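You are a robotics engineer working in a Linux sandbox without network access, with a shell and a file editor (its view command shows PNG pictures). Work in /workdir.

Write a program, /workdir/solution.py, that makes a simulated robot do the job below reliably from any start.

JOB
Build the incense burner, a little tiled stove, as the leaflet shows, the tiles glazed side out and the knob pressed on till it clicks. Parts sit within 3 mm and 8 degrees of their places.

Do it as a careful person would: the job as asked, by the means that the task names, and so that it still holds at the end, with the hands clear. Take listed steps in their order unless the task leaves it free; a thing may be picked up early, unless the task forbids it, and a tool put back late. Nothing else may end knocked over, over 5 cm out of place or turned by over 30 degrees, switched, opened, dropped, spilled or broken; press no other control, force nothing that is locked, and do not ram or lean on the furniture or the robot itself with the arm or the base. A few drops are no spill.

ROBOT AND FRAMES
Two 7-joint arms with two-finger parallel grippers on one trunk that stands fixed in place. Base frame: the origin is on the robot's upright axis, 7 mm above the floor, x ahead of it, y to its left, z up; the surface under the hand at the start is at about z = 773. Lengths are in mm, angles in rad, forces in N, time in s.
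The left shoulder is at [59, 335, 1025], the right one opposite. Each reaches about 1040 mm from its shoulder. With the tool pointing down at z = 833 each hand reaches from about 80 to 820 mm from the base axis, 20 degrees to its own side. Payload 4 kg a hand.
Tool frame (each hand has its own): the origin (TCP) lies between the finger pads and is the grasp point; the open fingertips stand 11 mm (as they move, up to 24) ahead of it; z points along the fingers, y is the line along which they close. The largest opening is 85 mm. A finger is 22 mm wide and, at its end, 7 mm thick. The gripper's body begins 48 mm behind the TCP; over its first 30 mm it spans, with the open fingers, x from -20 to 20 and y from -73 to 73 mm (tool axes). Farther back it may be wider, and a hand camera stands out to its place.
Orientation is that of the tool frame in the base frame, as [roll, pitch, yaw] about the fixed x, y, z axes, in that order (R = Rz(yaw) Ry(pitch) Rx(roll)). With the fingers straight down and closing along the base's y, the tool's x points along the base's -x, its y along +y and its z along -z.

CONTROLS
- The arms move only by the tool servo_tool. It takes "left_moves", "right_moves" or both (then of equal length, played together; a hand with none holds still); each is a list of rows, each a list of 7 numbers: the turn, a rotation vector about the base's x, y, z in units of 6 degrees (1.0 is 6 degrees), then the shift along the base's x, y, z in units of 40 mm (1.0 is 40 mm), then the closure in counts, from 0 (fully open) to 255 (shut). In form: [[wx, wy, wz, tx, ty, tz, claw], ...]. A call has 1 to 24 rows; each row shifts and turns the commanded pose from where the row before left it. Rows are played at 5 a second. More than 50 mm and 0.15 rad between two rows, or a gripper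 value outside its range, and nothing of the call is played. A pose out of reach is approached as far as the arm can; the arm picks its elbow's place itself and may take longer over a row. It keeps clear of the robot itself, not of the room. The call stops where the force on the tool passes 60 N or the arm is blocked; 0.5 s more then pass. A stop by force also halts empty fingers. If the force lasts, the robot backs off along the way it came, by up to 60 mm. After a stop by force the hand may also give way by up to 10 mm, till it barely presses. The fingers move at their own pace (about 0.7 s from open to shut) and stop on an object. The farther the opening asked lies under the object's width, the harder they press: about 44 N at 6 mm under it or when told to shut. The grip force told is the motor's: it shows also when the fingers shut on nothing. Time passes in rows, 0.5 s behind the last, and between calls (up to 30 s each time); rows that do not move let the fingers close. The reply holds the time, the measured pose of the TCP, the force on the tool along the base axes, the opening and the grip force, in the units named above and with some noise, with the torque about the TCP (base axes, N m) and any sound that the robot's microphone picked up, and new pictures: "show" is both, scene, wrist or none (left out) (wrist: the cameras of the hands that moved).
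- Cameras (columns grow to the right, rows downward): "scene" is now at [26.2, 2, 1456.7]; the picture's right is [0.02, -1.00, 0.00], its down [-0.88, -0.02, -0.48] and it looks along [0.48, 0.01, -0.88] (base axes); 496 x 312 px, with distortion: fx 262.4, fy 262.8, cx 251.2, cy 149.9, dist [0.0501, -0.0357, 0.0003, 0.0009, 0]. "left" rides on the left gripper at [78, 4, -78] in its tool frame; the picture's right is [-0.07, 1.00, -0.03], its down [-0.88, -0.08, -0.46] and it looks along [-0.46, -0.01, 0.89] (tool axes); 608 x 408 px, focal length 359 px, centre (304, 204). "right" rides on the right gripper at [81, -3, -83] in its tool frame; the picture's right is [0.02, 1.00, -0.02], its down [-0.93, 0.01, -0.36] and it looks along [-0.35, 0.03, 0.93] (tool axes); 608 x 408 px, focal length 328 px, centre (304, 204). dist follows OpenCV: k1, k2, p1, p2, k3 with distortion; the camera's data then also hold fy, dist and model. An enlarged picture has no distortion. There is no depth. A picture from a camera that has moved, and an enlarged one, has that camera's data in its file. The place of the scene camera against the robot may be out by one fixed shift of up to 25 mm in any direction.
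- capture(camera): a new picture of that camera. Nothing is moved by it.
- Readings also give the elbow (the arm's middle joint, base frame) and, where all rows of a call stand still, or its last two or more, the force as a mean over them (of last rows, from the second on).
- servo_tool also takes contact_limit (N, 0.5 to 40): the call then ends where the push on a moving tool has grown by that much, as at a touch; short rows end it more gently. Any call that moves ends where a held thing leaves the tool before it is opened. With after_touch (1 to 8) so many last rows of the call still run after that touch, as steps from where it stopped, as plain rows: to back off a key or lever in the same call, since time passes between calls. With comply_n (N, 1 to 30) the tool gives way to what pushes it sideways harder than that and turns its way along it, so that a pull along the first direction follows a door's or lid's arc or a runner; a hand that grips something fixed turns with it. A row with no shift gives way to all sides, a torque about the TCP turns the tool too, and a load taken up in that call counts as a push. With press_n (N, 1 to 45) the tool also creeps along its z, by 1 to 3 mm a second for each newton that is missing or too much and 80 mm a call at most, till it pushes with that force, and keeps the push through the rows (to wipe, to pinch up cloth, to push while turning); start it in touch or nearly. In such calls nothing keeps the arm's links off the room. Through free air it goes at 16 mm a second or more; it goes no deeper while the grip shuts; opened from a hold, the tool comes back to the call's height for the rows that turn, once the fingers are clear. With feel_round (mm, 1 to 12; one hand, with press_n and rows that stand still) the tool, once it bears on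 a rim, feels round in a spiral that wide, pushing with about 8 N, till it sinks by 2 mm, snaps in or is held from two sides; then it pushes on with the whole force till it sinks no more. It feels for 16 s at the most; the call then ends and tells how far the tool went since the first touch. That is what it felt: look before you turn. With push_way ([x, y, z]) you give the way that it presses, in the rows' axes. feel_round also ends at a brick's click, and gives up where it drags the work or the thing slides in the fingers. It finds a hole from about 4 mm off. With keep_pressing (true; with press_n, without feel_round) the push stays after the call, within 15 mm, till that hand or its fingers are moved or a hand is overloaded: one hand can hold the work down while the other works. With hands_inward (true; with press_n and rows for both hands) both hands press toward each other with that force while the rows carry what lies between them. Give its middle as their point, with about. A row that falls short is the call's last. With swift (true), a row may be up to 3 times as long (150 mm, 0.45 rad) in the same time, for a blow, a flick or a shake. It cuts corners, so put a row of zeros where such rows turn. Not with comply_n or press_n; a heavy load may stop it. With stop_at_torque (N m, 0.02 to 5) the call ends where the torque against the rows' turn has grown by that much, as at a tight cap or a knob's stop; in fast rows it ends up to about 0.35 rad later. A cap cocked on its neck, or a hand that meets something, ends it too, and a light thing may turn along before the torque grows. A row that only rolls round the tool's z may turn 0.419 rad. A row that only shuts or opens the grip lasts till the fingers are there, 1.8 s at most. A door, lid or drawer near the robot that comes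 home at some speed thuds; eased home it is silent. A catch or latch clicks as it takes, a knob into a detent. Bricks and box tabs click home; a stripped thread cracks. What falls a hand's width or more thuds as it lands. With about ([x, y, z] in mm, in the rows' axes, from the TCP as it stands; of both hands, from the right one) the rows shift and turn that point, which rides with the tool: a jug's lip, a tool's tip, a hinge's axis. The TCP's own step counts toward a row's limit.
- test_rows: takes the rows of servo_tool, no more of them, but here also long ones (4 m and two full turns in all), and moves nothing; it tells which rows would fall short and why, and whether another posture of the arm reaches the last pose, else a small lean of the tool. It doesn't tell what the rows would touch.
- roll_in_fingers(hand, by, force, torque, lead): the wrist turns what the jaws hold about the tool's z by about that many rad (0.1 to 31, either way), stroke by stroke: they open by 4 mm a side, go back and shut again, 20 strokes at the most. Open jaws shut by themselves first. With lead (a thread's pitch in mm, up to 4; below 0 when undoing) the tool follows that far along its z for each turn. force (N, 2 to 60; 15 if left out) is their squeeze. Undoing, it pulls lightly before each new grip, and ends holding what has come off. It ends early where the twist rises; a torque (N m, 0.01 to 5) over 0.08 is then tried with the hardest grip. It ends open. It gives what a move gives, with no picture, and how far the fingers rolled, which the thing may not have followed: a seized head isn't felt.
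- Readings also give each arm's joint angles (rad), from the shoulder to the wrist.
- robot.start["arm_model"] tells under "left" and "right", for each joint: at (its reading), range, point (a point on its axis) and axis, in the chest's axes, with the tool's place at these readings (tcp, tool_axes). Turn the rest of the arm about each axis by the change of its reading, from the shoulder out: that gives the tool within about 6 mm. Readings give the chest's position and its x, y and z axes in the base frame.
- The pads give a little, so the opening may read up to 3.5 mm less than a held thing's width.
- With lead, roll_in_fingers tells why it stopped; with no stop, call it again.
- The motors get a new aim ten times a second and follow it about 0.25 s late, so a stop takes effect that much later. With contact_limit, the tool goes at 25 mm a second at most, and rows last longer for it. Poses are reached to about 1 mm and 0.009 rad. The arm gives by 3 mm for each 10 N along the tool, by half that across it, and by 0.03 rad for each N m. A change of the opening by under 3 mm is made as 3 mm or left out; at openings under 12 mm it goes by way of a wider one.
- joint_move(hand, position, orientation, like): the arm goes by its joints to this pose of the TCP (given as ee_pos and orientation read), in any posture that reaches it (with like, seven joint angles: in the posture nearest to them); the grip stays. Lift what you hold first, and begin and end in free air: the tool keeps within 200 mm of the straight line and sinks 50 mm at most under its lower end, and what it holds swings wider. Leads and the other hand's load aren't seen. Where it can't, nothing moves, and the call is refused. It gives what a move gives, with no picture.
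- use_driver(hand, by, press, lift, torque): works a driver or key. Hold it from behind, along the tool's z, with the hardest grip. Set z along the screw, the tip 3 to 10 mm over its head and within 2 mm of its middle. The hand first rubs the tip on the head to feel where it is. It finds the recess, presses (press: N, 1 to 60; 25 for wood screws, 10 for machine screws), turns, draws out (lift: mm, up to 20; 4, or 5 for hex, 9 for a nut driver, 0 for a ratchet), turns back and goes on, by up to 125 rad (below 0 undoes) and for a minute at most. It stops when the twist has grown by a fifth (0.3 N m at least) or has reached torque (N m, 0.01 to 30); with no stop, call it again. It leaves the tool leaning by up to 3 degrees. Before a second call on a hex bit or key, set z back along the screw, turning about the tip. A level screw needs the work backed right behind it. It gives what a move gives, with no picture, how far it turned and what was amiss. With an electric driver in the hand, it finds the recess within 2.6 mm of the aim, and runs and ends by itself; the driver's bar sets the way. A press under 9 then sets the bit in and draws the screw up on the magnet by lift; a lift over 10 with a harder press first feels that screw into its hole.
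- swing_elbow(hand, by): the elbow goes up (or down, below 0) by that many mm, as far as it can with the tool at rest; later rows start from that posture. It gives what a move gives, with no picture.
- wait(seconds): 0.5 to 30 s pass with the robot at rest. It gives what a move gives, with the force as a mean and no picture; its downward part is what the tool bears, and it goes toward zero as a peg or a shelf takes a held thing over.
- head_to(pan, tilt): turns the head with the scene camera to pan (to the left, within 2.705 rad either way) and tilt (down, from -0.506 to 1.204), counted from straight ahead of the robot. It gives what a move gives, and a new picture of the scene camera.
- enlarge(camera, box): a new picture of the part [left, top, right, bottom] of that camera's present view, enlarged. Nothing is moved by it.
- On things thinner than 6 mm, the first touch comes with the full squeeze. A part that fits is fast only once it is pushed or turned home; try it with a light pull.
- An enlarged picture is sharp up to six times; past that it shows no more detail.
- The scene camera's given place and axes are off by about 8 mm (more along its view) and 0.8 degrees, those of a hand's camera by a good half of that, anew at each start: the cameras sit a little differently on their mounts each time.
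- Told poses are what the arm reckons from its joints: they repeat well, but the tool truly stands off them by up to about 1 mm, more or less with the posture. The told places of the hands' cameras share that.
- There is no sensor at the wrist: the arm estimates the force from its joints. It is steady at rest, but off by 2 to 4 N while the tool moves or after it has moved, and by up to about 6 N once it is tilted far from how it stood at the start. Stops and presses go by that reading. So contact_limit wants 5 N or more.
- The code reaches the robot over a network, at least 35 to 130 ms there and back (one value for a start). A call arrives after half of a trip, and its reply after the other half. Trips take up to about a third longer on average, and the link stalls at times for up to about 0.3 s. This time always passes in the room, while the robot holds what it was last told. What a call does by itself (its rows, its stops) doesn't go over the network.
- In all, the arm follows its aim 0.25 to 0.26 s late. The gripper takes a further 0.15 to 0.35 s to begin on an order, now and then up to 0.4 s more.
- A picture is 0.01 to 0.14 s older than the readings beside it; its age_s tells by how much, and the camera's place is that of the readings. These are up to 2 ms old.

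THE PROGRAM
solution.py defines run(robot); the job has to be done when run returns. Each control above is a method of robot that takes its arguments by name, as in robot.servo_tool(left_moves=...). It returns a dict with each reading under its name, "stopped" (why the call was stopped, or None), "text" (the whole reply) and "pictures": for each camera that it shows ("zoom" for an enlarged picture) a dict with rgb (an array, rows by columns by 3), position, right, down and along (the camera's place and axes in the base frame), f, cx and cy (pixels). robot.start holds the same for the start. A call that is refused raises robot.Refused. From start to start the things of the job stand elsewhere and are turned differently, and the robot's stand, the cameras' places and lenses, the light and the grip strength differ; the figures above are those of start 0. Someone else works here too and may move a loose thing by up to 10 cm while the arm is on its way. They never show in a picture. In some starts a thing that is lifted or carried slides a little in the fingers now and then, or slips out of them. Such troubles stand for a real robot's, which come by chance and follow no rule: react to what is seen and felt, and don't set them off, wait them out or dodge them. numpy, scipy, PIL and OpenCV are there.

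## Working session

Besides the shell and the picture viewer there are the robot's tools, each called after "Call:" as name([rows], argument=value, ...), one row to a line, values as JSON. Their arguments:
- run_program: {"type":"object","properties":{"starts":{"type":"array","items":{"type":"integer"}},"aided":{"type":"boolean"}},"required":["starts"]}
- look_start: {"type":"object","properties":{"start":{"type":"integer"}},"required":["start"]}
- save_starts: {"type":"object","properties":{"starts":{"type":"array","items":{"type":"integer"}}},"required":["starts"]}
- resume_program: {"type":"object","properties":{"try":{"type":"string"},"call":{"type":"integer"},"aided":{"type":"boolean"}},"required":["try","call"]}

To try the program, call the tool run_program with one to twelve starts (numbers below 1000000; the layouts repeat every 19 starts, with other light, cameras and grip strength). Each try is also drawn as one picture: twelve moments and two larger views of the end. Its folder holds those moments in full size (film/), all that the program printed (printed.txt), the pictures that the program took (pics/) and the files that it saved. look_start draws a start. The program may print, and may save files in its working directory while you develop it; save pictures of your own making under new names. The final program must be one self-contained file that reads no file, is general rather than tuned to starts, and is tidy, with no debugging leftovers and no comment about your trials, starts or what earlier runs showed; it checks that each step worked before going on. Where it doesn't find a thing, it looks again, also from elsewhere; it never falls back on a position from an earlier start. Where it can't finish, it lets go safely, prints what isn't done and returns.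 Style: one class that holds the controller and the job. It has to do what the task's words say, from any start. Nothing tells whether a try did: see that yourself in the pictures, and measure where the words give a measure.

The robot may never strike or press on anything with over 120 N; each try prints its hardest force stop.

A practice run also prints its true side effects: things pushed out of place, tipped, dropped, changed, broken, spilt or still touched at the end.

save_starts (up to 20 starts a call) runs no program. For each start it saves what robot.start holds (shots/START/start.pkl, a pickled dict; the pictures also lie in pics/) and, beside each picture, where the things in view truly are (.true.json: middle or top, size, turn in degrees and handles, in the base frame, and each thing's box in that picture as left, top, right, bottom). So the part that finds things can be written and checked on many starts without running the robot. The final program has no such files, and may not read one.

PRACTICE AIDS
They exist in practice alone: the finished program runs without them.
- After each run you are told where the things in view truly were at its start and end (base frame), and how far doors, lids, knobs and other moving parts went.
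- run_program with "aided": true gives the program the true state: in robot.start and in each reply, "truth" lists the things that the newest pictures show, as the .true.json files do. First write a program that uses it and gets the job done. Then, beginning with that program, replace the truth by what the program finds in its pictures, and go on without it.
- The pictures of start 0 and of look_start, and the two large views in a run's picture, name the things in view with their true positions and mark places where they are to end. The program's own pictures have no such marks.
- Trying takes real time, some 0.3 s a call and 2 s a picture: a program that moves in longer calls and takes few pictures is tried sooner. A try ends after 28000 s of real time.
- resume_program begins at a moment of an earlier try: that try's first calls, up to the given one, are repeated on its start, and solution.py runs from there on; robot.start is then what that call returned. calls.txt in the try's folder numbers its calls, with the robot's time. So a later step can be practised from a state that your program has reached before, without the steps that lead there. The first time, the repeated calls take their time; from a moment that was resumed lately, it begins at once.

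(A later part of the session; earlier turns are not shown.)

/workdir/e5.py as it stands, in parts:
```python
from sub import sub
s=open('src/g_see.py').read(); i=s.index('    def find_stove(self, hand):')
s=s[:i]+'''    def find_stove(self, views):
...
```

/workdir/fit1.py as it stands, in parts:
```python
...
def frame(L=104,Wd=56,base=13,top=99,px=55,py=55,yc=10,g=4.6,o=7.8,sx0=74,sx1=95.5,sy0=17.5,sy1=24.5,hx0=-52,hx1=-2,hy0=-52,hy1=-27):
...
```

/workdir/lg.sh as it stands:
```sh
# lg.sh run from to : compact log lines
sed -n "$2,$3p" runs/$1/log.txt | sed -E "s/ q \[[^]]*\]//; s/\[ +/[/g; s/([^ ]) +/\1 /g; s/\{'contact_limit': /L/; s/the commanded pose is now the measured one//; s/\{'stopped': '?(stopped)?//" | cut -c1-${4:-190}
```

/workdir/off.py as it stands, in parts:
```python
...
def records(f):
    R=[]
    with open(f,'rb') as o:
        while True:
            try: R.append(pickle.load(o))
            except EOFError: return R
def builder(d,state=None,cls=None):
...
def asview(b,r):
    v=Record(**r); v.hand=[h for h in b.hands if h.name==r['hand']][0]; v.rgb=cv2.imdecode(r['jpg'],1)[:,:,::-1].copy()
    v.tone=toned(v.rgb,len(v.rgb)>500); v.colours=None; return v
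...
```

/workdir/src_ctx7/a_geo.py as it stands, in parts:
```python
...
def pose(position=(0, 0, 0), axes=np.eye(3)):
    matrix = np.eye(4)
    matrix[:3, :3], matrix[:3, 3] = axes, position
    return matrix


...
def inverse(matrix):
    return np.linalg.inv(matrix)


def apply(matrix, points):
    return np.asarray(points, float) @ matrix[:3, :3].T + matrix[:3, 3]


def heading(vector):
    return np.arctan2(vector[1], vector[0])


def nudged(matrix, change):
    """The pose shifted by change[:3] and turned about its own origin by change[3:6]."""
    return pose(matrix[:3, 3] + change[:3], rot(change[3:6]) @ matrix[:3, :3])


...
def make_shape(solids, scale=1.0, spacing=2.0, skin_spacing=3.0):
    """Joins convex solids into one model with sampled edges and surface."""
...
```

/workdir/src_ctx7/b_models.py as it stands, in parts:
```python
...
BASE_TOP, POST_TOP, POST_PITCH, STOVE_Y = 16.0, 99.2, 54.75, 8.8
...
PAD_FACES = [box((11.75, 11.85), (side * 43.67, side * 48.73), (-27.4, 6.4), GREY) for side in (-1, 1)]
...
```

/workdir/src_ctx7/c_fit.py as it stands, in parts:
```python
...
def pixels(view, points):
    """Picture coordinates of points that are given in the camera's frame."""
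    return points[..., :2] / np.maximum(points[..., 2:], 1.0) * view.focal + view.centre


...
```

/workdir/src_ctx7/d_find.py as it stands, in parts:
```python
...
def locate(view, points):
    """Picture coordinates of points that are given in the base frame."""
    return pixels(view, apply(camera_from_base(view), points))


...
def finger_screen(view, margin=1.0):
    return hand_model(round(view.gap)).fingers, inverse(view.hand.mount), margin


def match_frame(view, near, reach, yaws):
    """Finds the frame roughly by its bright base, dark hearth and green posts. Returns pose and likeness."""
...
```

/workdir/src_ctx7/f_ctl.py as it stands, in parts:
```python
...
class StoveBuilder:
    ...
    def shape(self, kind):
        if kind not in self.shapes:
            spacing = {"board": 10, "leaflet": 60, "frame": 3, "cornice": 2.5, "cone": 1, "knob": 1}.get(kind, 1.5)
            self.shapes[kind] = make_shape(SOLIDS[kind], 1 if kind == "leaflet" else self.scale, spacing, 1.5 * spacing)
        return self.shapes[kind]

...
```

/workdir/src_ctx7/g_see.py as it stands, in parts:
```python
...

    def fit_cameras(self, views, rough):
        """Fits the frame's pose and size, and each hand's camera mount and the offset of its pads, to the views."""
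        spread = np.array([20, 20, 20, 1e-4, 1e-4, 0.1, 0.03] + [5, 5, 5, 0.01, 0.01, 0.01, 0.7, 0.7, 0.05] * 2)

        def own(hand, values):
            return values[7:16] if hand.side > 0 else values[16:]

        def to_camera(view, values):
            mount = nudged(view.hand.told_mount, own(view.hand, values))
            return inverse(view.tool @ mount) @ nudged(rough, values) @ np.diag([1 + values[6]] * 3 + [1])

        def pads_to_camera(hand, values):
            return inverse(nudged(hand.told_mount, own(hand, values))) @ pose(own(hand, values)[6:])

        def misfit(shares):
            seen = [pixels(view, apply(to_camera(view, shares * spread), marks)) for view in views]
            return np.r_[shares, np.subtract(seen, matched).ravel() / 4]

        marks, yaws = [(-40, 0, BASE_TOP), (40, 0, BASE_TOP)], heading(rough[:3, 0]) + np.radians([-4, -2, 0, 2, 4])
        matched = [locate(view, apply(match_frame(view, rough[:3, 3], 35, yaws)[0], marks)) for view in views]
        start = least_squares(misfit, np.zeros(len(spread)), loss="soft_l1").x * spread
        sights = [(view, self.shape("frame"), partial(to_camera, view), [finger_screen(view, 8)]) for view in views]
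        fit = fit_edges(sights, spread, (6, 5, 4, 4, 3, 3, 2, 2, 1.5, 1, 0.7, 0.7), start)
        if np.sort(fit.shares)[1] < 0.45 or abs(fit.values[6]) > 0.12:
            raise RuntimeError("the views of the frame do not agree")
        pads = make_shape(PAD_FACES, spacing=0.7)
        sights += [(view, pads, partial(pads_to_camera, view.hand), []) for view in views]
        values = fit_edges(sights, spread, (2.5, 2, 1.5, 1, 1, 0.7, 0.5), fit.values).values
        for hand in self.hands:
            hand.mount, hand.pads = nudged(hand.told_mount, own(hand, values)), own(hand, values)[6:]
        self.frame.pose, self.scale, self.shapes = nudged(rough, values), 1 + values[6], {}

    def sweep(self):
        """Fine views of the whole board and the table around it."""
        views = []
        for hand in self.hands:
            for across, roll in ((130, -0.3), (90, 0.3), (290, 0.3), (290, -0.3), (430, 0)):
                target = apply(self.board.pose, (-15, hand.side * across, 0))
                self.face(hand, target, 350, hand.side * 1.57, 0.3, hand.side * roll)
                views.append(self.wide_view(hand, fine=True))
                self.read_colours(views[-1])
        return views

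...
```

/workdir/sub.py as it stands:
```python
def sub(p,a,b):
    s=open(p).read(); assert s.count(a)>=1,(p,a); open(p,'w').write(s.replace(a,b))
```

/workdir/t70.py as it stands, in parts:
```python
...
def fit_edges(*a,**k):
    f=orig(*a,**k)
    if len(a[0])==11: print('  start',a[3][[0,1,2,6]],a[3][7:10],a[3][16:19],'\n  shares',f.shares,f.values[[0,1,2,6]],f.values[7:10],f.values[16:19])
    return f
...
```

View /workdir/tmp/a.png

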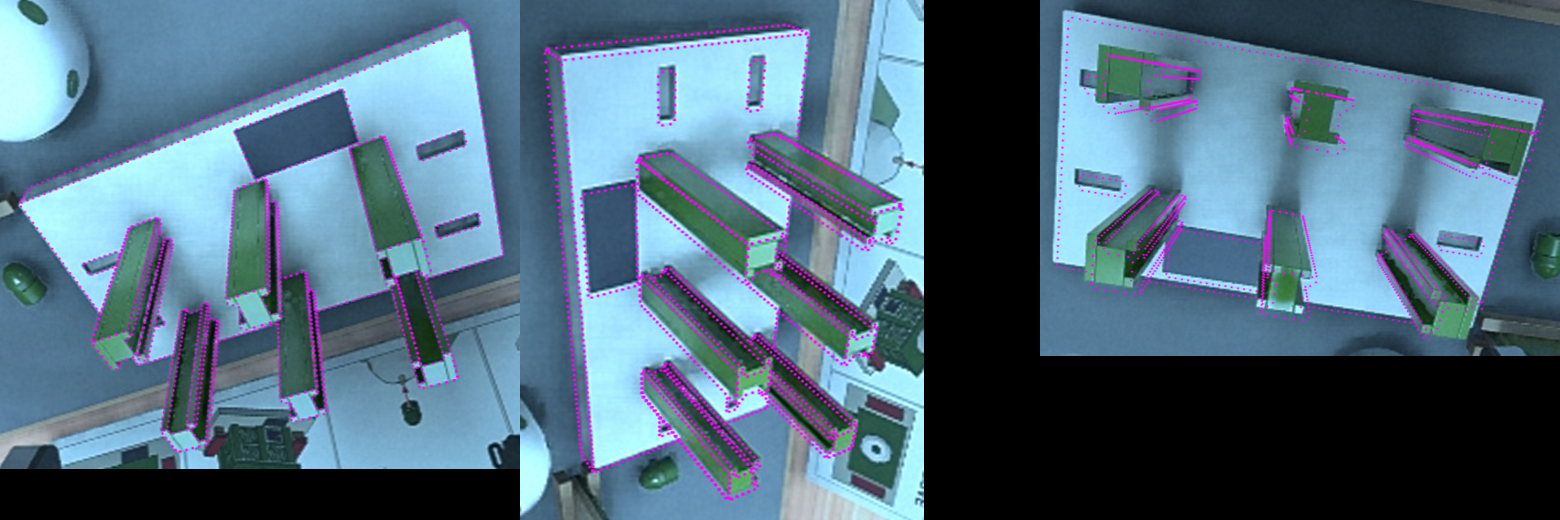

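```bash
cd /workdir && cp src/g_see.py tmp/g_old.py && python - <<'E'
from sub import sub
s=open('src/g_see.py').read()
a=s.index('    def fit_cameras(self'); b=s.index('    def sweep')
open('tmp/old_fit.py','w').write('class Old(StoveBuilder):\n'+s[a:b])
s=s[:a]+'''    def fit_cameras(self, views, rough):
        """Fits the frame's pose and size, and each hand's camera mount and the offset of its pads, to the views.

        In the end each view may also shift a little, as the tool stands slightly off its readings.
        """
        spread = np.array([20, 20, 20, 1e-4, 1e-4, 0.1, 0.03] + [5, 5, 5, 0.01, 0.01, 0.01, 0.7, 0.7, 0.05] * 2)

        def own(hand, values):
            return values[7:16] if hand.side > 0 else values[16:25]

        def to_camera(k, values):
            hand, shift = views[k].hand, values[25:].reshape(-1, 3)[k:k + 1].sum(0)
            camera = pose(shift) @ views[k].tool @ nudged(hand.told_mount, own(hand, values))
            return inverse(camera) @ nudged(rough, values) @ np.diag([1 + values[6]] * 3 + [1])

        def pads_to_camera(hand, values):
            return inverse(nudged(hand.told_mount, own(hand, values))) @ pose(own(hand, values)[6:])

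        def misfit(shares):
            seen = [pixels(view, apply(to_camera(k, shares * spread), marks)) for k, view in enumerate(views)]
            return np.r_[shares, np.subtract(seen, matched).ravel() / 4]

        marks, yaws = [(-40, 0, BASE_TOP), (40, 0, BASE_TOP)], heading(rough[:3, 0]) + np.radians([-4, -2, 0, 2, 4])
        matched = [locate(view, apply(match_frame(view, rough[:3, 3], 35, yaws)[0], marks)) for view in views]
        values = least_squares(misfit, np.zeros(len(spread)), loss="soft_l1").x * spread
        sights = [(view, self.shape("frame"), partial(to_camera, k), [finger_screen(view, 8)])
                  for k, view in enumerate(views)]
        values = fit_edges(sights, spread, (6, 5, 4, 4, 3, 3), values).values
        shifts = np.zeros(3 * len(views))
        spread = np.r_[spread, shifts + SIG]
        fit = fit_edges(sights, spread, (4, 4, 3, 3, 2, 2, 1.5, 1, 0.7, 0.7), np.r_[values, shifts])
        if np.sort(fit.shares)[1] < 0.45 or abs(fit.values[6]) > 0.12:
            raise RuntimeError("the views of the frame do not agree")
        pads = make_shape(PAD_FACES, spacing=0.7)
        sights += [(view, pads, partial(pads_to_camera, view.hand), []) for view in views]
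        values = fit_edges(sights, spread, (2.5, 2, 1.5, 1, 1, 0.7, 0.5), fit.values).values
        for hand in self.hands:
            hand.mount, hand.pads = nudged(hand.told_mount, own(hand, values)), own(hand, values)[6:]
        self.frame.pose, self.scale, self.shapes = nudged(rough, values), 1 + values[6], {}

'''+s[b:]
open('src/g_see.py','w').write(s)
E
cat > t72.py <<'E'
from off import *
import off,copy
np.set_printoptions(precision=2,suppress=True,linewidth=250)
orig=fit_edges; last=[]
def fe(*a,**k):
    f=orig(*a,**k); last.append(f); return f
off.fit_edges=fit_edges=fe
exec(open('tmp/old_fit.py').read())
for a in sys.argv[1:]:
    a=a.split(':'); k=int(a[1]) if a[1:] else 0
    d='runs/'+a[0]; R=[r for r in records(d+'/views.pkl') if r['tag'] in('spot_frame','calibrate')][11*k:11*k+11]
    print(a)
    for cls,sig in((Old,0),(StoveBuilder,0.2),(StoveBuilder,0.5)):
        off.SIG=sig
        b=builder(d,R[-1]['state'],cls); V=[asview(b,r) for r in R]; t=time.time()
        try: b.fit_cameras(V,b.frame.pose)
        except RuntimeError as e: print('  ',e); continue
        f=last[-1]
        print('  ',sig,'sh',np.sort(f.shares[:11])[[0,1,5]],'F',b.frame.pose[:3,3].round(1),'%.3f'%b.scale,'pads',*[h.pads[:2].round(1) for h in b.hands],'max %.1f'%(abs(f.values[25:]).max(initial=0)),'%.1fs'%(time.time()-t))
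E
python t72.py 028_start118:0 028_start118:1 028_start114 028_start115 028_start116 028_start117 028_start122 028_start102 027_start100 027_start101
```

```text
['028_start118', '0']
   the views of the frame do not agree
   0.2 sh [0.7  0.73 0.8 ] F [506.9 145.6 791.9] 0.975 pads [ 0.3 -0.2] [-0.1 -0.5] max 0.5 3.5s
   0.5 sh [0.72 0.78 0.81] F [506.9 145.6 792.1] 0.974 pads [-0.2 -0.6] [ 0.1 -0.6] max 1.0 3.5s
['028_start118', '1']
   0 sh [0.18 0.41 0.8 ] F [506.2 145.4 791.9] 0.975 pads [ 0.4 -0.1] [ 1.4 -1.6] max 0.0 1.9s
   0.2 sh [0.67 0.72 0.78] F [507.  145.7 791.7] 0.976 pads [ 0.4 -0.5] [ 0.3 -0.8] max 0.6 3.2s
   0.5 sh [0.74 0.76 0.81] F [507.  145.7 791.9] 0.975 pads [-0.1 -0.7] [ 0.3 -0.7] max 1.1 3.3s
['028_start114']
   0 sh [0.59 0.69 0.76] F [490.1  16.  780.8] 1.002 pads [-0.2  0.3] [0.2 0.1] max 0.0 1.9s
   0.2 sh [0.59 0.72 0.75] F [490.   16.  780.9] 1.003 pads [-0.1  0.2] [0.2 0.1] max 0.3 3.5s
   0.5 sh [0.58 0.72 0.75] F [490.  16. 781.] 1.002 pads [-0.2  0.1] [0.1 0. ] max 0.5 3.6s
['028_start115']
   0 sh [0.66 0.68 0.76] F [531.7  71.7 792.8] 1.012 pads [ 0.2 -0.3] [ 0. -0.] max 0.0 2.1s
   0.2 sh [0.66 0.71 0.77] F [531.8  71.7 792.8] 1.012 pads [ 0.1 -0.4] [ 0.1 -0.1] max 0.2 3.3s
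   0.5 sh [0.66 0.71 0.77] F [531.8  71.7 792.9] 1.012 pads [ 0.1 -0.4] [ 0.  -0.1] max 0.4 3.4s
['028_start116']
   0 sh [0.62 0.65 0.69] F [472.8  27.4 778.4] 1.014 pads [ 0.3 -0.3] [ 0.4 -0. ] max 0.0 2.1s
   0.2 sh [0.65 0.65 0.7 ] F [472.8  27.4 778.4] 1.013 pads [ 0.2 -0.2] [ 0.3 -0.1] max 0.2 3.5s
   0.5 sh [0.65 0.66 0.7 ] F [472.9  27.4 778.5] 1.013 pads [ 0.2 -0.2] [ 0.2 -0. ] max 0.4 3.5s
['028_start117']
   0 sh [0.71 0.72 0.77] F [399.1  82.8 789.7] 0.998 pads [ 0.2 -0.2] [ 0.2 -0.2] max 0.0 2.1s
   0.2 sh [0.73 0.74 0.8 ] F [399.1  82.8 789.8] 0.998 pads [ 0.3 -0.2] [ 0.1 -0.2] max 0.3 3.4s
   0.5 sh [0.73 0.75 0.8 ] F [399.   82.8 790. ] 0.997 pads [ 0.3 -0.3] [ 0.  -0.1] max 0.5 3.3s
['028_start122']
   0 sh [0.66 0.7  0.74] F [350.5 112.5 794.7] 0.962 pads [0.3 0.3] [-0.5 -0.6] max 0.0 2.0s
   0.2 sh [0.66 0.72 0.76] F [350.5 112.4 794.7] 0.962 pads [0.2 0.1] [-0.5 -0.5] max 0.3 3.6s
   0.5 sh [0.66 0.71 0.76] F [350.5 112.4 794.6] 0.963 pads [0.1 0. ] [-0.3 -0.3] max 0.4 3.6s
['028_start102']
   0 sh [0.68 0.7  0.77] F [532.2 140.4 784.2] 0.970 pads [0.8 0. ] [ 0.3 -0. ] max 0.0 2.2s
   0.2 sh [0.69 0.7  0.77] F [532.2 140.5 784.1] 0.970 pads [ 0.5 -0.2] [ 0.3 -0. ] max 0.2 3.6s
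   0.5 sh [0.68 0.71 0.78] F [532.2 140.5 784.2] 0.970 pads [ 0.3 -0.3] [ 0.2 -0.1] max 0.4 3.5s
['027_start100']
   0 sh [0.71 0.72 0.77] F [563.5  46.1 783.1] 0.961 pads [ 0.2 -0. ] [-0.  -0.1] max 0.0 2.0s
   0.2 sh [0.71 0.72 0.77] F [563.5  46.1 783.1] 0.961 pads [ 0.2 -0. ] [-0.  -0.1] max 0.1 3.6s
   0.5 sh [0.71 0.72 0.77] F [563.5  46.1 783.2] 0.961 pads [0.1 0. ] [-0. -0.] max 0.3 3.5s
['027_start101']
   0 sh [0.64 0.66 0.7 ] F [416.5  37.4 779.5] 1.023 pads [-0.3 -0.3] [0.4 0.1] max 0.0 2.0s
   0.2 sh [0.67 0.67 0.71] F [416.5  37.4 779.4] 1.023 pads [-0.2 -0.2] [0.3 0.1] max 0.2 3.7s
   0.5 sh [0.67 0.67 0.71] F [416.5  37.3 779.4] 1.023 pads [-0.1 -0.1] [0.1 0.1] max 0.4 3.7s
```

```bash
cd /workdir && python - <<'E'
from sub import sub
p='src/g_see.py'
sub(p,'''0.7, 0.7, 0.05] * 2)
''','''0.7, 0.7, 0.05] * 2
                          + [1e-3] * 3 * len(views))
''')
sub(p,'''values[25:].reshape(-1, 3)[k:k + 1].sum(0)''','''values[25:].reshape(-1, 3)[k]''')
sub(p,'''        shifts = np.zeros(3 * len(views))
        spread = np.r_[spread, shifts + SIG]
''','''        spread[25:] = 0.4
''')
sub(p,'np.r_[values, shifts])','values)')
sub('t72.py','((Old,0),(StoveBuilder,0.2),(StoveBuilder,0.5))','((StoveBuilder,0.4),)')
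sub('t72.py',"print(a)","print(a[0],end='')")
E
python t72.py 028_start118:0 028_start118:1 $(cd runs; ls -d 021* 026* 027*); sh mk.sh
```

```text
028_start118   0.4 sh [0.72 0.77 0.82] F [506.9 145.6 792. ] 0.974 pads [-0.1 -0.5] [ 0.  -0.6] max 0.9 4.3s
028_start118   0.4 sh [0.73 0.77 0.81] F [507.  145.7 791.9] 0.975 pads [-0.1 -0.6] [ 0.2 -0.7] max 1.0 4.3s
021_start77   0.4 sh [0.71 0.72 0.78] F [532.4  71.9 792.6] 1.014 pads [0.4 0. ] [-0.1  0.2] max 0.4 4.2s
021_start78   0.4 sh [0.64 0.67 0.76] F [473.4  26.9 778.7] 1.010 pads [-0.2 -0.3] [-0.1 -0. ] max 0.3 4.3s
021_start79   0.4 sh [0.7  0.72 0.76] F [399.9  83.7 789.5] 1.000 pads [0.3 0.3] [0.1 0.2] max 0.4 4.3s
021_start80   0.4 sh [0.68 0.73 0.75] F [507.8 146.5 791.6] 0.976 pads [ 0.  -0.2] [-0.1 -0.3] max 0.5 4.3s
021_start81   0.4 sh [0.73 0.74 0.77] F [563.4  46.3 783.2] 0.960 pads [0.1 0. ] [0.1 0.3] max 0.3 4.9s
021_start82   0.4 sh [0.72 0.76 0.77] F [415.7  37.5 779.4] 1.023 pads [-0.   0.1] [ 0.3 -0.3] max 0.5 4.6s
026_start103   0.4 sh [0.73 0.75 0.8 ] F [350.9 112.7 794.6] 0.962 pads [ 0.3 -0.1] [ 0.1 -0.3] max 0.5 4.6s
026_start80   0.4 sh [0.69 0.69 0.75] F [507.8 146.5 791.6] 0.976 pads [ 0.1 -0.3] [-0.2 -0.2] max 0.5 4.7s
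026_start83   0.4 sh [0.7  0.74 0.76] F [531.8 140.8 784.4] 0.968 pads [-0.1 -0.1] [0.2 0.1] max 0.4 4.5s
026_start96   0.4 sh [0.72 0.78 0.8 ] F [531.7  71.7 793.3] 1.011 pads [0. 0.] [-0.2 -0.3] max 0.3 4.6s
026_start98   0.4 sh [0.73 0.73 0.79] F [399.5  82.8 789.6] 1.000 pads [-0.   0.1] [ 0.  -0.3] max 0.3 4.4s
026_start99   0.4 sh [0.66 0.66 0.73] F [507.5 146.6 791.9] 0.975 pads [-0.4  0.2] [-0.1 -0.1] max 0.5 4.7s
027_start100   0.4 sh [0.71 0.72 0.77] F [563.5  46.1 783.2] 0.961 pads [0.2 0. ] [-0. -0.] max 0.2 4.4s
027_start101   0.4 sh [0.67 0.67 0.71] F [416.5  37.4 779.4] 1.023 pads [-0.1 -0.2] [0.1 0.1] max 0.4 4.5s
027_start102   0.4 sh [0.69 0.69 0.77] F [532.2 140.4 784.3] 0.969 pads [ 0.3 -0.3] [ 0.1 -0.1] max 0.5 4.5s
027_start103   0.4 sh [0.7  0.73 0.78] F [351.  112.7 794.5] 0.963 pads [ 0.4 -0.1] [ 0.1 -0.2] max 0.6 4.5s
027_start83   0.4 sh [0.73 0.75 0.77] F [531.8 140.8 784.5] 0.968 pads [-0.1 -0.1] [0.2 0.2] max 0.4 4.3s
027_start96   0.4 sh [0.75 0.76 0.8 ] F [531.7  71.7 793.2] 1.011 pads [0.2 0.1] [-0.2 -0.2] max 0.4 4.4s
```

Call:
run_program(starts=[119,120,121,133,134,135,137])

```text
start 119: the program ran to its end; ended at 1011 s after 650 calls; force stops 0; side effects: none; picture: runs/029_start119/film.png
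truly, at the start (base frame, mm): model stove frame middle [563.0, 46.0, 831.0], turned -80.0 degrees; model bench middle [433.0, 368.0, 796.0], turned 78.0 degrees; model bench middle [568.0, -345.0, 800.0], turned 85.0 degrees; fire door tile middle [451.0, -170.0, 804.0], turned 87.0 degrees; stove tile middle [469.0, 236.0, 804.0], turned 86.0 degrees; stove tile middle [429.0, 305.0, 804.0], turned 100.0 degrees; stove tile middle [419.0, -109.0, 804.0], turned 85.0 degrees; stove tile middle [413.0, -173.0, 804.0], turned 85.0 degrees; stove tile middle [408.0, -236.0, 804.0], turned 85.0 degrees; stove tile middle [490.0, 180.0, 804.0], turned 86.0 degrees; stove tile middle [515.0, 248.0, 804.0], turned 85.0 degrees; stove tile middle [501.0, 300.0, 804.0], turned 85.0 degrees; stove tile middle [461.0, -100.0, 804.0], turned 69.0 degrees; stove tile middle [444.0, 190.0, 804.0], turned 85.0 degrees; stove tile middle [452.0, -250.0, 804.0], turned 96.0 degrees; stove cornice middle [588.0, 405.0, 796.0], turned 133.0 degrees
truly, at the end (base frame, mm): model stove frame middle [566.0, 45.0, 831.0], turned -79.0 degrees; model bench middle [590.0, -34.0, 810.0], turned 101.0 degrees; model bench middle [559.0, 127.0, 810.0], turned -79.0 degrees; fire door tile middle [544.0, 67.0, 819.0], turned -79.0 degrees; stove tile middle [584.0, -5.0, 819.0], turned 11.0 degrees; stove tile middle [565.0, 98.0, 858.0], turned -169.0 degrees; stove tile middle [543.0, 67.0, 858.0], turned -79.0 degrees; stove tile middle [554.0, 15.0, 858.0], turned -79.0 degrees; stove tile middle [595.0, 77.0, 819.0], turned 101.0 degrees; stove tile middle [584.0, -5.0, 858.0], turned 12.0 degrees; stove tile middle [595.0, 77.0, 858.0], turned 101.0 degrees; stove tile middle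 [565.0, 98.0, 819.0], turned -169.0 degrees; stove tile middle [554.0, 15.0, 819.0], turned -79.0 degrees; stove cornice middle [574.0, 46.0, 884.0], turned 101.0 degrees; incense dish middle [574.0, 46.0, 895.0], turned 153.0 degrees; incense cone middle [574.0, 46.0, 909.0], turned 29.0 degrees
The incense burner is built.

start 120: the program ran to its end; ended at 932 s after 611 calls; force stops 0; side effects: none; picture: runs/029_start120/film.png
truly, at the start (base frame, mm): model stove frame middle [416.0, 38.0, 830.0], turned -102.0 degrees; model bench middle [272.0, 76.0, 797.0], turned -140.0 degrees; model bench middle [283.0, -319.0, 797.0], turned 159.0 degrees; fire door tile middle [342.0, -129.0, 801.0], turned 85.0 degrees; stove tile middle [306.0, 263.0, 801.0], turned 85.0 degrees; stove tile middle [328.0, 314.0, 801.0], turned 86.0 degrees; stove tile middle [273.0, -123.0, 801.0], turned 85.0 degrees; stove tile middle [267.0, -190.0, 801.0], turned 85.0 degrees; stove tile middle [282.0, -243.0, 801.0], turned 74.0 degrees; stove tile middle [370.0, 189.0, 801.0], turned 85.0 degrees; stove tile middle [353.0, 251.0, 801.0], turned 81.0 degrees; stove tile middle [382.0, 325.0, 801.0], turned 85.0 degrees; stove tile middle [300.0, 195.0, 801.0], turned 85.0 degrees; stove tile middle [317.0, -185.0, 801.0], turned 85.0 degrees; stove tile middle [331.0, -264.0, 801.0], turned 85.0 degrees; stove cornice middle [482.0, 317.0, 793.0], turned -126.0 degrees
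truly, at the end (base frame, mm): model stove frame middle [417.0, 37.0, 830.0], turned -102.0 degrees; model bench middle [444.0, 119.0, 808.0], turned -102.0 degrees; model bench middle [407.0, -50.0, 808.0], turned -102.0 degrees; fire door tile middle [404.0, 68.0, 817.0], turned -102.0 degrees; stove tile middle [393.0, 13.0, 817.0], turned -102.0 degrees; stove tile middle [447.0, 2.0, 817.0], turned 78.0 degrees; stove tile middle [437.0, 89.0, 817.0], turned 168.0 degrees; stove tile middle [404.0, 68.0, 859.0], turned -102.0 degrees; stove tile middle [414.0, -20.0, 817.0], turned -12.0 degrees; stove tile middle [393.0, 14.0, 859.0], turned -102.0 degrees; stove cornice middle [426.0, 34.0, 886.0], turned -102.0 degrees; stove dome middle [426.0, 35.0, 919.0], turned -163.0 degrees; dome knob middle [426.0, 35.0, 952.0], turned -43.0 degrees; candle lighter trigger button middle [325.0, -578.0, 795.0], slid to -0.0 (shut 0.0, open 3.0); candle lighter middle [335.0, -582.0, 781.0], turned -111.0 degrees; candle snuffer middle [518.0, -473.0, 787.0], turned -97.0 degrees
truly, parts that move: candle lighter trigger button slides from 0 (shut) to 3 (open) mm: -0 at the start, -0 to -0 on the way, -0 at the end
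The incense burner is built.

start 121: the program ran to its end; ended at 906 s after 612 calls; force stops 0; side effects: none; picture: runs/029_start121/film.png
truly, at the start (base frame, mm): model stove frame middle [532.0, 140.0, 833.0], turned -101.0 degrees; model bench middle [412.0, 257.0, 801.0], turned -61.0 degrees; model bench middle [394.0, -258.0, 801.0], turned 172.0 degrees; fire door tile middle [472.0, -121.0, 805.0], turned 92.0 degrees; stove tile middle [391.0, 372.0, 805.0], turned 92.0 degrees; stove tile middle [411.0, 430.0, 805.0], turned 102.0 degrees; stove tile middle [402.0, 5.0, 805.0], turned 92.0 degrees; stove tile middle [387.0, -59.0, 805.0], turned 88.0 degrees; stove tile middle [406.0, -123.0, 805.0], turned 92.0 degrees; stove tile middle [477.0, 294.0, 805.0], turned 80.0 degrees; stove tile middle [431.0, 377.0, 805.0], turned 102.0 degrees; stove tile middle [455.0, 438.0, 805.0], turned 92.0 degrees; stove tile middle [468.0, 7.0, 805.0], turned 91.0 degrees; stove tile middle [448.0, -62.0, 805.0], turned 94.0 degrees; stove tile middle [393.0, 308.0, 805.0], turned -90.0 degrees; stove cornice middle [593.0, 429.0, 797.0], turned 175.0 degrees
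truly, at the end (base frame, mm): model stove frame middle [542.0, 140.0, 833.0], turned -101.0 degrees; model bench middle [565.0, 220.0, 811.0], turned -101.0 degrees; model bench middle [534.0, 58.0, 811.0], turned -101.0 degrees; fire door tile middle [529.0, 170.0, 820.0], turned -101.0 degrees; stove tile middle [571.0, 108.0, 820.0], turned 80.0 degrees; stove tile middle [529.0, 170.0, 860.0], turned -100.0 degrees; stove tile middle [540.0, 87.0, 860.0], turned -11.0 degrees; stove tile middle [571.0, 108.0, 860.0], turned 80.0 degrees; stove tile middle [540.0, 87.0, 820.0], turned -11.0 degrees; stove tile middle [519.0, 118.0, 860.0], turned -101.0 degrees; stove tile middle [519.0, 118.0, 820.0], turned -101.0 degrees; stove tile middle [559.0, 191.0, 820.0], turned 170.0 degrees; stove tile middle [581.0, 160.0, 860.0], turned 79.0 degrees; stove tile middle [580.0, 160.0, 820.0], turned 79.0 degrees; stove tile middle [559.0, 191.0, 860.0], turned 170.0 degrees; stove cornice middle [550.0, 140.0, 886.0], turned 80.0 degrees
The incense burner is built.

start 133: the program ran to its end; ended at 903 s after 622 calls; force stops 0; side effects: none; picture: runs/029_start133/film.png
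truly, at the start (base frame, mm): model stove frame middle [490.0, 16.0, 831.0], turned 161.0 degrees; model bench middle [519.0, 258.0, 798.0], turned -3.0 degrees; model bench middle [590.0, -389.0, 798.0], turned 32.0 degrees; fire door tile middle [395.0, -204.0, 802.0], turned 87.0 degrees; stove tile middle [399.0, 254.0, 802.0], turned 82.0 degrees; stove tile middle [403.0, 316.0, 802.0], turned 71.0 degrees; stove tile middle [399.0, -137.0, 802.0], turned 87.0 degrees; stove tile middle [417.0, 175.0, 802.0], turned 87.0 degrees; stove tile middle [391.0, -270.0, 802.0], turned 87.0 degrees; stove tile middle [485.0, 171.0, 802.0], turned 87.0 degrees; stove tile middle [462.0, 245.0, 802.0], turned 89.0 degrees; stove tile middle [493.0, 304.0, 802.0], turned 87.0 degrees; stove tile middle [448.0, -136.0, 802.0], turned 78.0 degrees; stove tile middle [464.0, -208.0, 802.0], turned 87.0 degrees; stove tile middle [460.0, -274.0, 802.0], turned 87.0 degrees; stove cornice middle [603.0, 349.0, 794.0], turned 130.0 degrees
truly, at the end (base frame, mm): model stove frame middle [490.0, 18.0, 831.0], turned 160.0 degrees; model bench middle [407.0, 39.0, 809.0], turned -20.0 degrees; model bench middle [567.0, -19.0, 809.0], turned 160.0 degrees; stove tile middle [452.0, -6.0, 859.0], turned -20.0 degrees; stove tile middle [452.0, -6.0, 818.0], turned -20.0 degrees; stove tile middle [539.0, -9.0, 859.0], turned 70.0 degrees; stove tile middle [503.0, -25.0, 859.0], turned -20.0 degrees; stove tile middle [435.0, 29.0, 859.0], turned -110.0 degrees; stove tile middle [504.0, -25.0, 818.0], turned -20.0 degrees; stove tile middle [471.0, 45.0, 818.0], turned 160.0 degrees; stove tile middle [435.0, 29.0, 818.0], turned -110.0 degrees; stove cornice middle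 [488.0, 10.0, 886.0], turned -20.0 degrees; incense dish middle [488.0, 10.0, 898.0], turned -106.0 degrees; stove dome middle [487.0, 10.0, 918.0], turned -81.0 degrees; dome knob middle [487.0, 10.0, 950.0], turned -48.0 degrees; candle lighter trigger button middle [466.0, -574.0, 800.0], slid to -0.0 (shut 0.0, open 3.0)
truly, parts that move: candle lighter trigger button slides from 0 (shut) to 3 (open) mm: -0 at the start, -0 to -0 on the way, -0 at the end
The incense burner is built.

start 134: the program ran to its end; ended at 699 s after 609 calls; force stops 0; side effects: table tealight was pushed out of place; cell tester was pushed out of place; kachel board was pushed out of place; picture: runs/029_start134/film.png
truly, at the start (base frame, mm): model stove frame middle [532.0, 72.0, 843.0], turned -29.0 degrees; model bench middle [398.0, 447.0, 810.0], turned -61.0 degrees; model bench middle [495.0, -332.0, 810.0], turned 97.0 degrees; fire door tile middle [471.0, -168.0, 814.0], turned -85.0 degrees; stove tile middle [433.0, 281.0, 814.0], turned 95.0 degrees; stove tile middle [427.0, 348.0, 814.0], turned 95.0 degrees; stove tile middle [465.0, -101.0, 814.0], turned 95.0 degrees; stove tile middle [439.0, 214.0, 814.0], turned -85.0 degrees; stove tile middle [476.0, -235.0, 814.0], turned 95.0 degrees; stove tile middle [508.0, 220.0, 814.0], turned 95.0 degrees; stove tile middle [502.0, 287.0, 814.0], turned 95.0 degrees; stove tile middle [496.0, 354.0, 814.0], turned 95.0 degrees; stove tile middle [550.0, -88.0, 814.0], turned 93.0 degrees; stove tile middle [539.0, -162.0, 814.0], turned -84.0 degrees; stove tile middle [545.0, -229.0, 814.0], turned 95.0 degrees; stove cornice middle [596.0, 412.0, 806.0], turned 159.0 degrees
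truly, at the end (base frame, mm): model stove frame middle [520.0, 255.0, 843.0], turned -11.0 degrees; model bench middle [606.0, 248.0, 821.0], turned -11.0 degrees; model bench middle [437.0, 280.0, 821.0], turned -11.0 degrees; fire door tile middle [628.0, -72.0, 808.0], turned 119.0 degrees; stove tile middle [375.0, 419.0, 814.0], turned 112.0 degrees; stove tile middle [348.0, 475.0, 814.0], turned 112.0 degrees; stove tile middle [545.0, 90.0, 797.0], turned 114.0 degrees; stove tile middle [401.0, 356.0, 814.0], turned -68.0 degrees; stove tile middle [607.0, -57.0, 797.0], turned 118.0 degrees; stove tile middle [464.0, 385.0, 814.0], turned 112.0 degrees; stove tile middle [441.0, 441.0, 814.0], turned 112.0 degrees; stove tile middle [413.0, 500.0, 814.0], turned 112.0 degrees; stove tile middle [626.0, 135.0, 797.0], turned 111.0 degrees; stove tile middle [634.0, 60.0, 797.0], turned -65.0 degrees; stove tile middle [662.0, -2.0, 797.0], turned 121.0 degrees; stove cornice middle [474.0, 586.0, 806.0], turned 176.0 degrees
the right hand did not arrive: stopped in row 3 (right hand): the force on the tool changed by as much as was asked; the commanded pose now lies on the row's line, as far along as the tool got
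the door does not go into its place
the door does not go into its place
the door does not go into its place
the door does not go into its place
the door does not go into its place
the door does not go into its place
the door does not go into its place
the door does not go into its place
the door does not go into its place
Not done: lower front left door, lower front right tile, lower right tile, lower back right tile, lower back left tile, lower left tile, upper front left tile, upper front right tile, upper right tile, upper back right tile, upper back left tile, upper left tile, cornice, dish, cone, dome, knob, pressing the knob home

start 135: the program ran to its end; ended at 947 s after 626 calls; force stops 0; side effects: none; picture: runs/029_start135/film.png
truly, at the start (base frame, mm): model stove frame middle [473.0, 27.0, 829.0], turned -102.0 degrees; model bench middle [495.0, -289.0, 796.0], turned -111.0 degrees; stove tile middle [341.0, -149.0, 800.0], turned 95.0 degrees; stove tile middle [347.0, -216.0, 800.0], turned 95.0 degrees; stove tile middle [371.0, -272.0, 800.0], turned 96.0 degrees; stove tile middle [381.0, -139.0, 800.0], turned 114.0 degrees; stove tile middle [416.0, -210.0, 800.0], turned 95.0 degrees; stove tile middle [422.0, -277.0, 800.0], turned 95.0 degrees; stove cornice middle [521.0, 285.0, 791.0], turned 25.0 degrees; stove dome middle [583.0, -353.0, 808.0], turned -56.0 degrees; dome knob middle [618.0, -278.0, 778.0], turned 73.0 degrees; stove leaflet middle [650.0, 17.0, 904.0], turned -85.0 degrees; stove work board middle [421.0, 16.0, 780.0], turned -85.0 degrees; rechargeable battery middle [650.0, -255.0, 777.0], turned 100.0 degrees; rechargeable battery middle [703.0, -275.0, 777.0], turned 105.0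 degrees; candle snuffer middle [651.0, -431.0, 785.0], turned -43.0 degrees
truly, at the end (base frame, mm): model stove frame middle [474.0, 27.0, 829.0], turned -102.0 degrees; model bench middle [466.0, -60.0, 807.0], turned 78.0 degrees; stove tile middle [505.0, -8.0, 816.0], turned 78.0 degrees; stove cornice middle [484.0, 25.0, 884.0], turned 78.0 degrees; candle lighter trigger button middle [436.0, -546.0, 795.0], slid to -0.0 (shut 0.0, open 3.0); candle lighter middle [447.0, -543.0, 781.0], turned -76.0 degrees; raclette cheese slice middle [444.0, -714.0, 786.0], turned 105.0 degrees; raclette cheese slice middle [450.0, -784.0, 786.0], turned 100.0 degrees; snack board middle [450.0, -784.0, 776.0], turned 99.0 degrees; raclette pan middle [617.0, -641.0, 780.0], turned -69.0 degrees; morris board middle [395.0, 797.0, 777.0], turned 95.0 degrees; candle snuffer middle [651.0, -431.0, 785.0], turned -43.0 degrees; tax form pad middle [669.0, 409.0, 775.0], turned -89.0 degrees; raclette cheese slice middle [456.0, -854.0, 786.0], turned 95.0 degrees
truly, parts that move: candle lighter trigger button slides from 0 (shut) to 3 (open) mm: -0 at the start, -0 to -0 on the way, -0 at the end
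The incense burner is built.

start 137: the program ran to its end; ended at 924 s after 608 calls; force stops 0; side effects: none; picture: runs/029_start137/film.png
truly, at the start (base frame, mm): model stove frame middle [507.0, 146.0, 840.0], turned -87.0 degrees; model bench middle [340.0, 574.0, 809.0], turned -64.0 degrees; model bench middle [480.0, -196.0, 809.0], turned 1.0 degrees; fire door tile middle [433.0, 311.0, 812.0], turned 94.0 degrees; stove tile middle [387.0, 364.0, 812.0], turned 110.0 degrees; stove tile middle [387.0, 298.0, 812.0], turned 103.0 degrees; stove tile middle [358.0, 436.0, 812.0], turned -86.0 degrees; stove tile middle [372.0, -79.0, 812.0], turned 78.0 degrees; stove tile middle [395.0, -112.0, 812.0], turned 95.0 degrees; stove tile middle [387.0, 3.0, 812.0], turned -86.0 degrees; stove tile middle [429.0, 376.0, 812.0], turned 94.0 degrees; stove tile middle [425.0, 440.0, 812.0], turned 95.0 degrees; stove tile middle [454.0, 7.0, 812.0], turned 94.0 degrees; stove tile middle [458.0, -58.0, 812.0], turned 94.0 degrees; stove tile middle [462.0, -122.0, 812.0], turned 94.0 degrees; stove cornice middle [527.0, 437.0, 804.0], turned 160.0 degrees
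truly, at the end (base frame, mm): model stove frame middle [510.0, 147.0, 840.0], turned -87.0 degrees; model bench middle [514.0, 230.0, 819.0], turned -87.0 degrees; model bench middle [522.0, 65.0, 819.0], turned 93.0 degrees; fire door tile middle [490.0, 172.0, 828.0], turned -87.0 degrees; stove tile middle [544.0, 174.0, 828.0], turned 93.0 degrees; stove tile middle [547.0, 121.0, 828.0], turned 93.0 degrees; stove tile middle [516.0, 201.0, 828.0], turned -177.0 degrees; stove tile middle [494.0, 119.0, 828.0], turned -87.0 degrees; stove tile middle [491.0, 172.0, 868.0], turned -87.0 degrees; stove tile middle [494.0, 119.0, 868.0], turned -87.0 degrees; stove tile middle [546.0, 121.0, 868.0], turned 94.0 degrees; stove cornice middle [519.0, 147.0, 894.0], turned 93.0 degrees; stove dome middle [520.0, 147.0, 925.0], turned 92.0 degrees; dome knob middle [520.0, 147.0, 957.0], turned 53.0 degrees; raclette cheese slice middle [502.0, -561.0, 800.0], turned 88.0 degrees; raclette cheese slice middle [488.0, -629.0, 800.0], turned 83.0 degrees
The incense burner is built.
```

```bash
cd /workdir && n=$(grep -n "did not arrive" runs/029_start134/log.txt | head -1 | cut -d: -f1); sed -n "$((n-32)),$((n+14))p" runs/029_start134/log.txt | grep -v "= measure <" | sed -E "s/\[ +/[/g; s/([^ ]) +/\1 /g" | cut -c1-250
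```

```text
   . l #132 3 [610.79 37.11 849.73] err [-0.29 -0.11 -0.33] F [0.7, 0.4, 0.0] gap 61.2 88.9 q [0.4 0.9 -0.1 1. 0.1 1.2 -0. ] t 192.9 {'contact_limit': 8} 
   . l #133 11 [610.79 37.11 830.81] err [0.01 -0.51 9.69] F [0.1, 1.2, 1.0] gap 61.2 89.8 q [0.4 0.9 -0.1 1.1 0.1 1.2 -0. ] t 195.4 {'contact_limit': 7} {'stopped': "stopped in row 9 (left hand): the force on the tool changed by as much as was asked
   . l #134 1 [610.79 37.11 840.5 ] err [0.11 -0.51 0. ] F [0.0, 0.9, 1.0] gap 61.2 90.1 q [0.4 0.9 -0.1 1.1 0.1 1.2 -0. ] t 196.2 
   . l #135 1 [610.79 37.11 840.5 ] err [0.11 -0.61 0. ] F [0.1, 1.0, 0.9] gap 73.2 0.0 q [0.4 0.9 -0.1 1.1 0.1 1.2 -0. ] t 197.4 
   . l #136 5 [610.79 37.11 900.5 ] err [-0.49 -0.21 0. ] F [-0.3, 0.4, -0.1] gap 73.2 0.0 q [0.4 0.9 -0.1 1. 0.1 1.3 -0. ] t 199.1 
   view 27 put
fill #138 <lower front left door door>
 seek_door #138
   . l #139 24 [455.08 207.84 926.63] err [-0.78 -1.34 -0.13] F [0.9, 0.3, 0.6] gap 85.2 0.1 q [-0.2 0.4 -0.8 1.9 0.5 0.9 2.3] t 205.8 
   view 28 seek_door
   . l #145 11 [389.9 535.3 1055. ] err [-0.5 -1.5 -0.4] F [1.5, 0.4, -0.7] gap 85.2 0.0 q [-0.9 0.2 -0.4 1.6 0.1 1.3 2.3] t 210.4 
   . r #146 15 [569.81 -92.8 913.43] err [-0.81 -0.4 0.67] F [-2.0, -1.0, 0.9] gap 85.2 0.1 q [0.5 0.8 0.2 1.1 -0.2 1.4 -0.3] t 214.1 
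   view 29 seek_door
   . r #153 27 [452.48 -165.36 913.76] err [-0.68 -1.14 0.44] F [-2.8, 0.5, 1.4] gap 85.2 0.0 q [-0.1 0.4 -0.6 1.9 0.4 0.8 2.5] t 222.4 
   view 30 seek_door
 pick #158 <plan right <door [473.9 -167.55 793.28] z[-0.04 0.01 1. ] y-78.8> to lower front left door cost 0.4 w8.1 gap20 [0. 0. 48.78] z[0. 0. -1.] y-0.0>
   . r #160 36 [473.14 -167.39 901.72] err [-0.04 -2.41 2.18] F [-2.6, 0.4, 1.4] gap 19.6 0.1 q [0.7 0.5 0.5 1.8 -0.3 1. -1.5] t 232.6 
   view 31 pick
   . r #163 8 [472.17 -167.86 841.71] err [0.03 -0.34 0.19] F [-1.3, -0.8, 1.7] gap 19.6 0.1 q [0.7 0.6 0.5 1.8 -0.4 0.8 -1.4] t 237.0 {'contact_limit': 8} 
   . r #164 1 [472.17 -167.86 841.71] err [-1.67 -0.74 0.19] F [-3.2, 0.6, 1.6] gap 9.2 93.3 q [0.7 0.6 0.5 1.8 -0.4 0.8 -1.5] t 238.6 
   . r #165 5 [472.17 -167.86 901.71] err [0.43 -0.34 -0.71] F [0.7, 2.6, -16.8] gap 9.2 93.7 q [0.8 0.5 0.6 1.8 -0.3 1. -1.5] t 240.2 
 put #165 <right> <lower front left door door>
   . r #166 10 [498.87 68.96 964.21] err [20.83 -38.76 -0.61] F [1.2, 1.2, -14.6] gap 19.6 93.8 q [0.9 0.8 0.4 1. -0.2 1.4 -1.3] t 243.4 {'stopped': 'stopped in row 10 (right hand): the arm was blocked; the commanded pose is now the measured one', 's
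   . r #167 4 [498.87 68.96 964.21] err [21.23 -38.76 -0.91] F [0.5, -1.2, -14.4] gap 18.4 93.9 q [0.9 0.8 0.4 1. -0.2 1.4 -1.3] t 245.2 {'contact_limit': 15} {'stopped': "stopped in row 3 (right hand): the force on the tool changed by as much as was
  !! put the right hand did not arrive: stopped in row 3 (right hand): the force on the tool changed by as much as was asked; the commanded pose now lies on the row's line, as far along as the tool got
 !! fill the right hand did not arrive: stopped in row 3 (right hand): the force on the tool changed by as much as was asked; the commanded pose now lies on the row's line, as far along as the tool got
recover #167
 set_down #168 <right>
  put #168 <right> <free spot>
    . r #169 24 [636.39 -56.07 863.86] err [-89.29 67.97 111.64] F [-2.2, -1.8, 0.5] gap 8.8 94.0 q [0.7 0.8 0.2 1. -0.1 1.4 -0.7] t 249.0 {'contact_limit': 15} {'stopped': "stopped in row 7 (right hand): the force on the tool changed by as much as w
    . r #170 18 [636.39 -56.07 863.86] err [0.51 -0.73 0.14] F [-1.9, 0.0, 0.8] gap 8.8 93.5 q [0.4 0.9 -0.2 1. 0.2 1.2 1.1] t 257.1 {'contact_limit': 15} {'stops so far': 1}
    view 32 put
   sight_load #172 <right> <>
   = sight_load 4.00 0.1s
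    . r #173 3 [636.48 -56.27 849.86] err [0.82 0.17 6.34] F [-2.0, -0.9, 1.3] gap 8.8 93.2 q [0.4 1. -0.2 1. 0.2 1.2 1.1] t 259.9 {'contact_limit': 8} {'stopped': "stopped in row 3 (right hand): the force on the tool changed by as much as was asked;
    view 33 put
   sight_load #175 <right> <>
```

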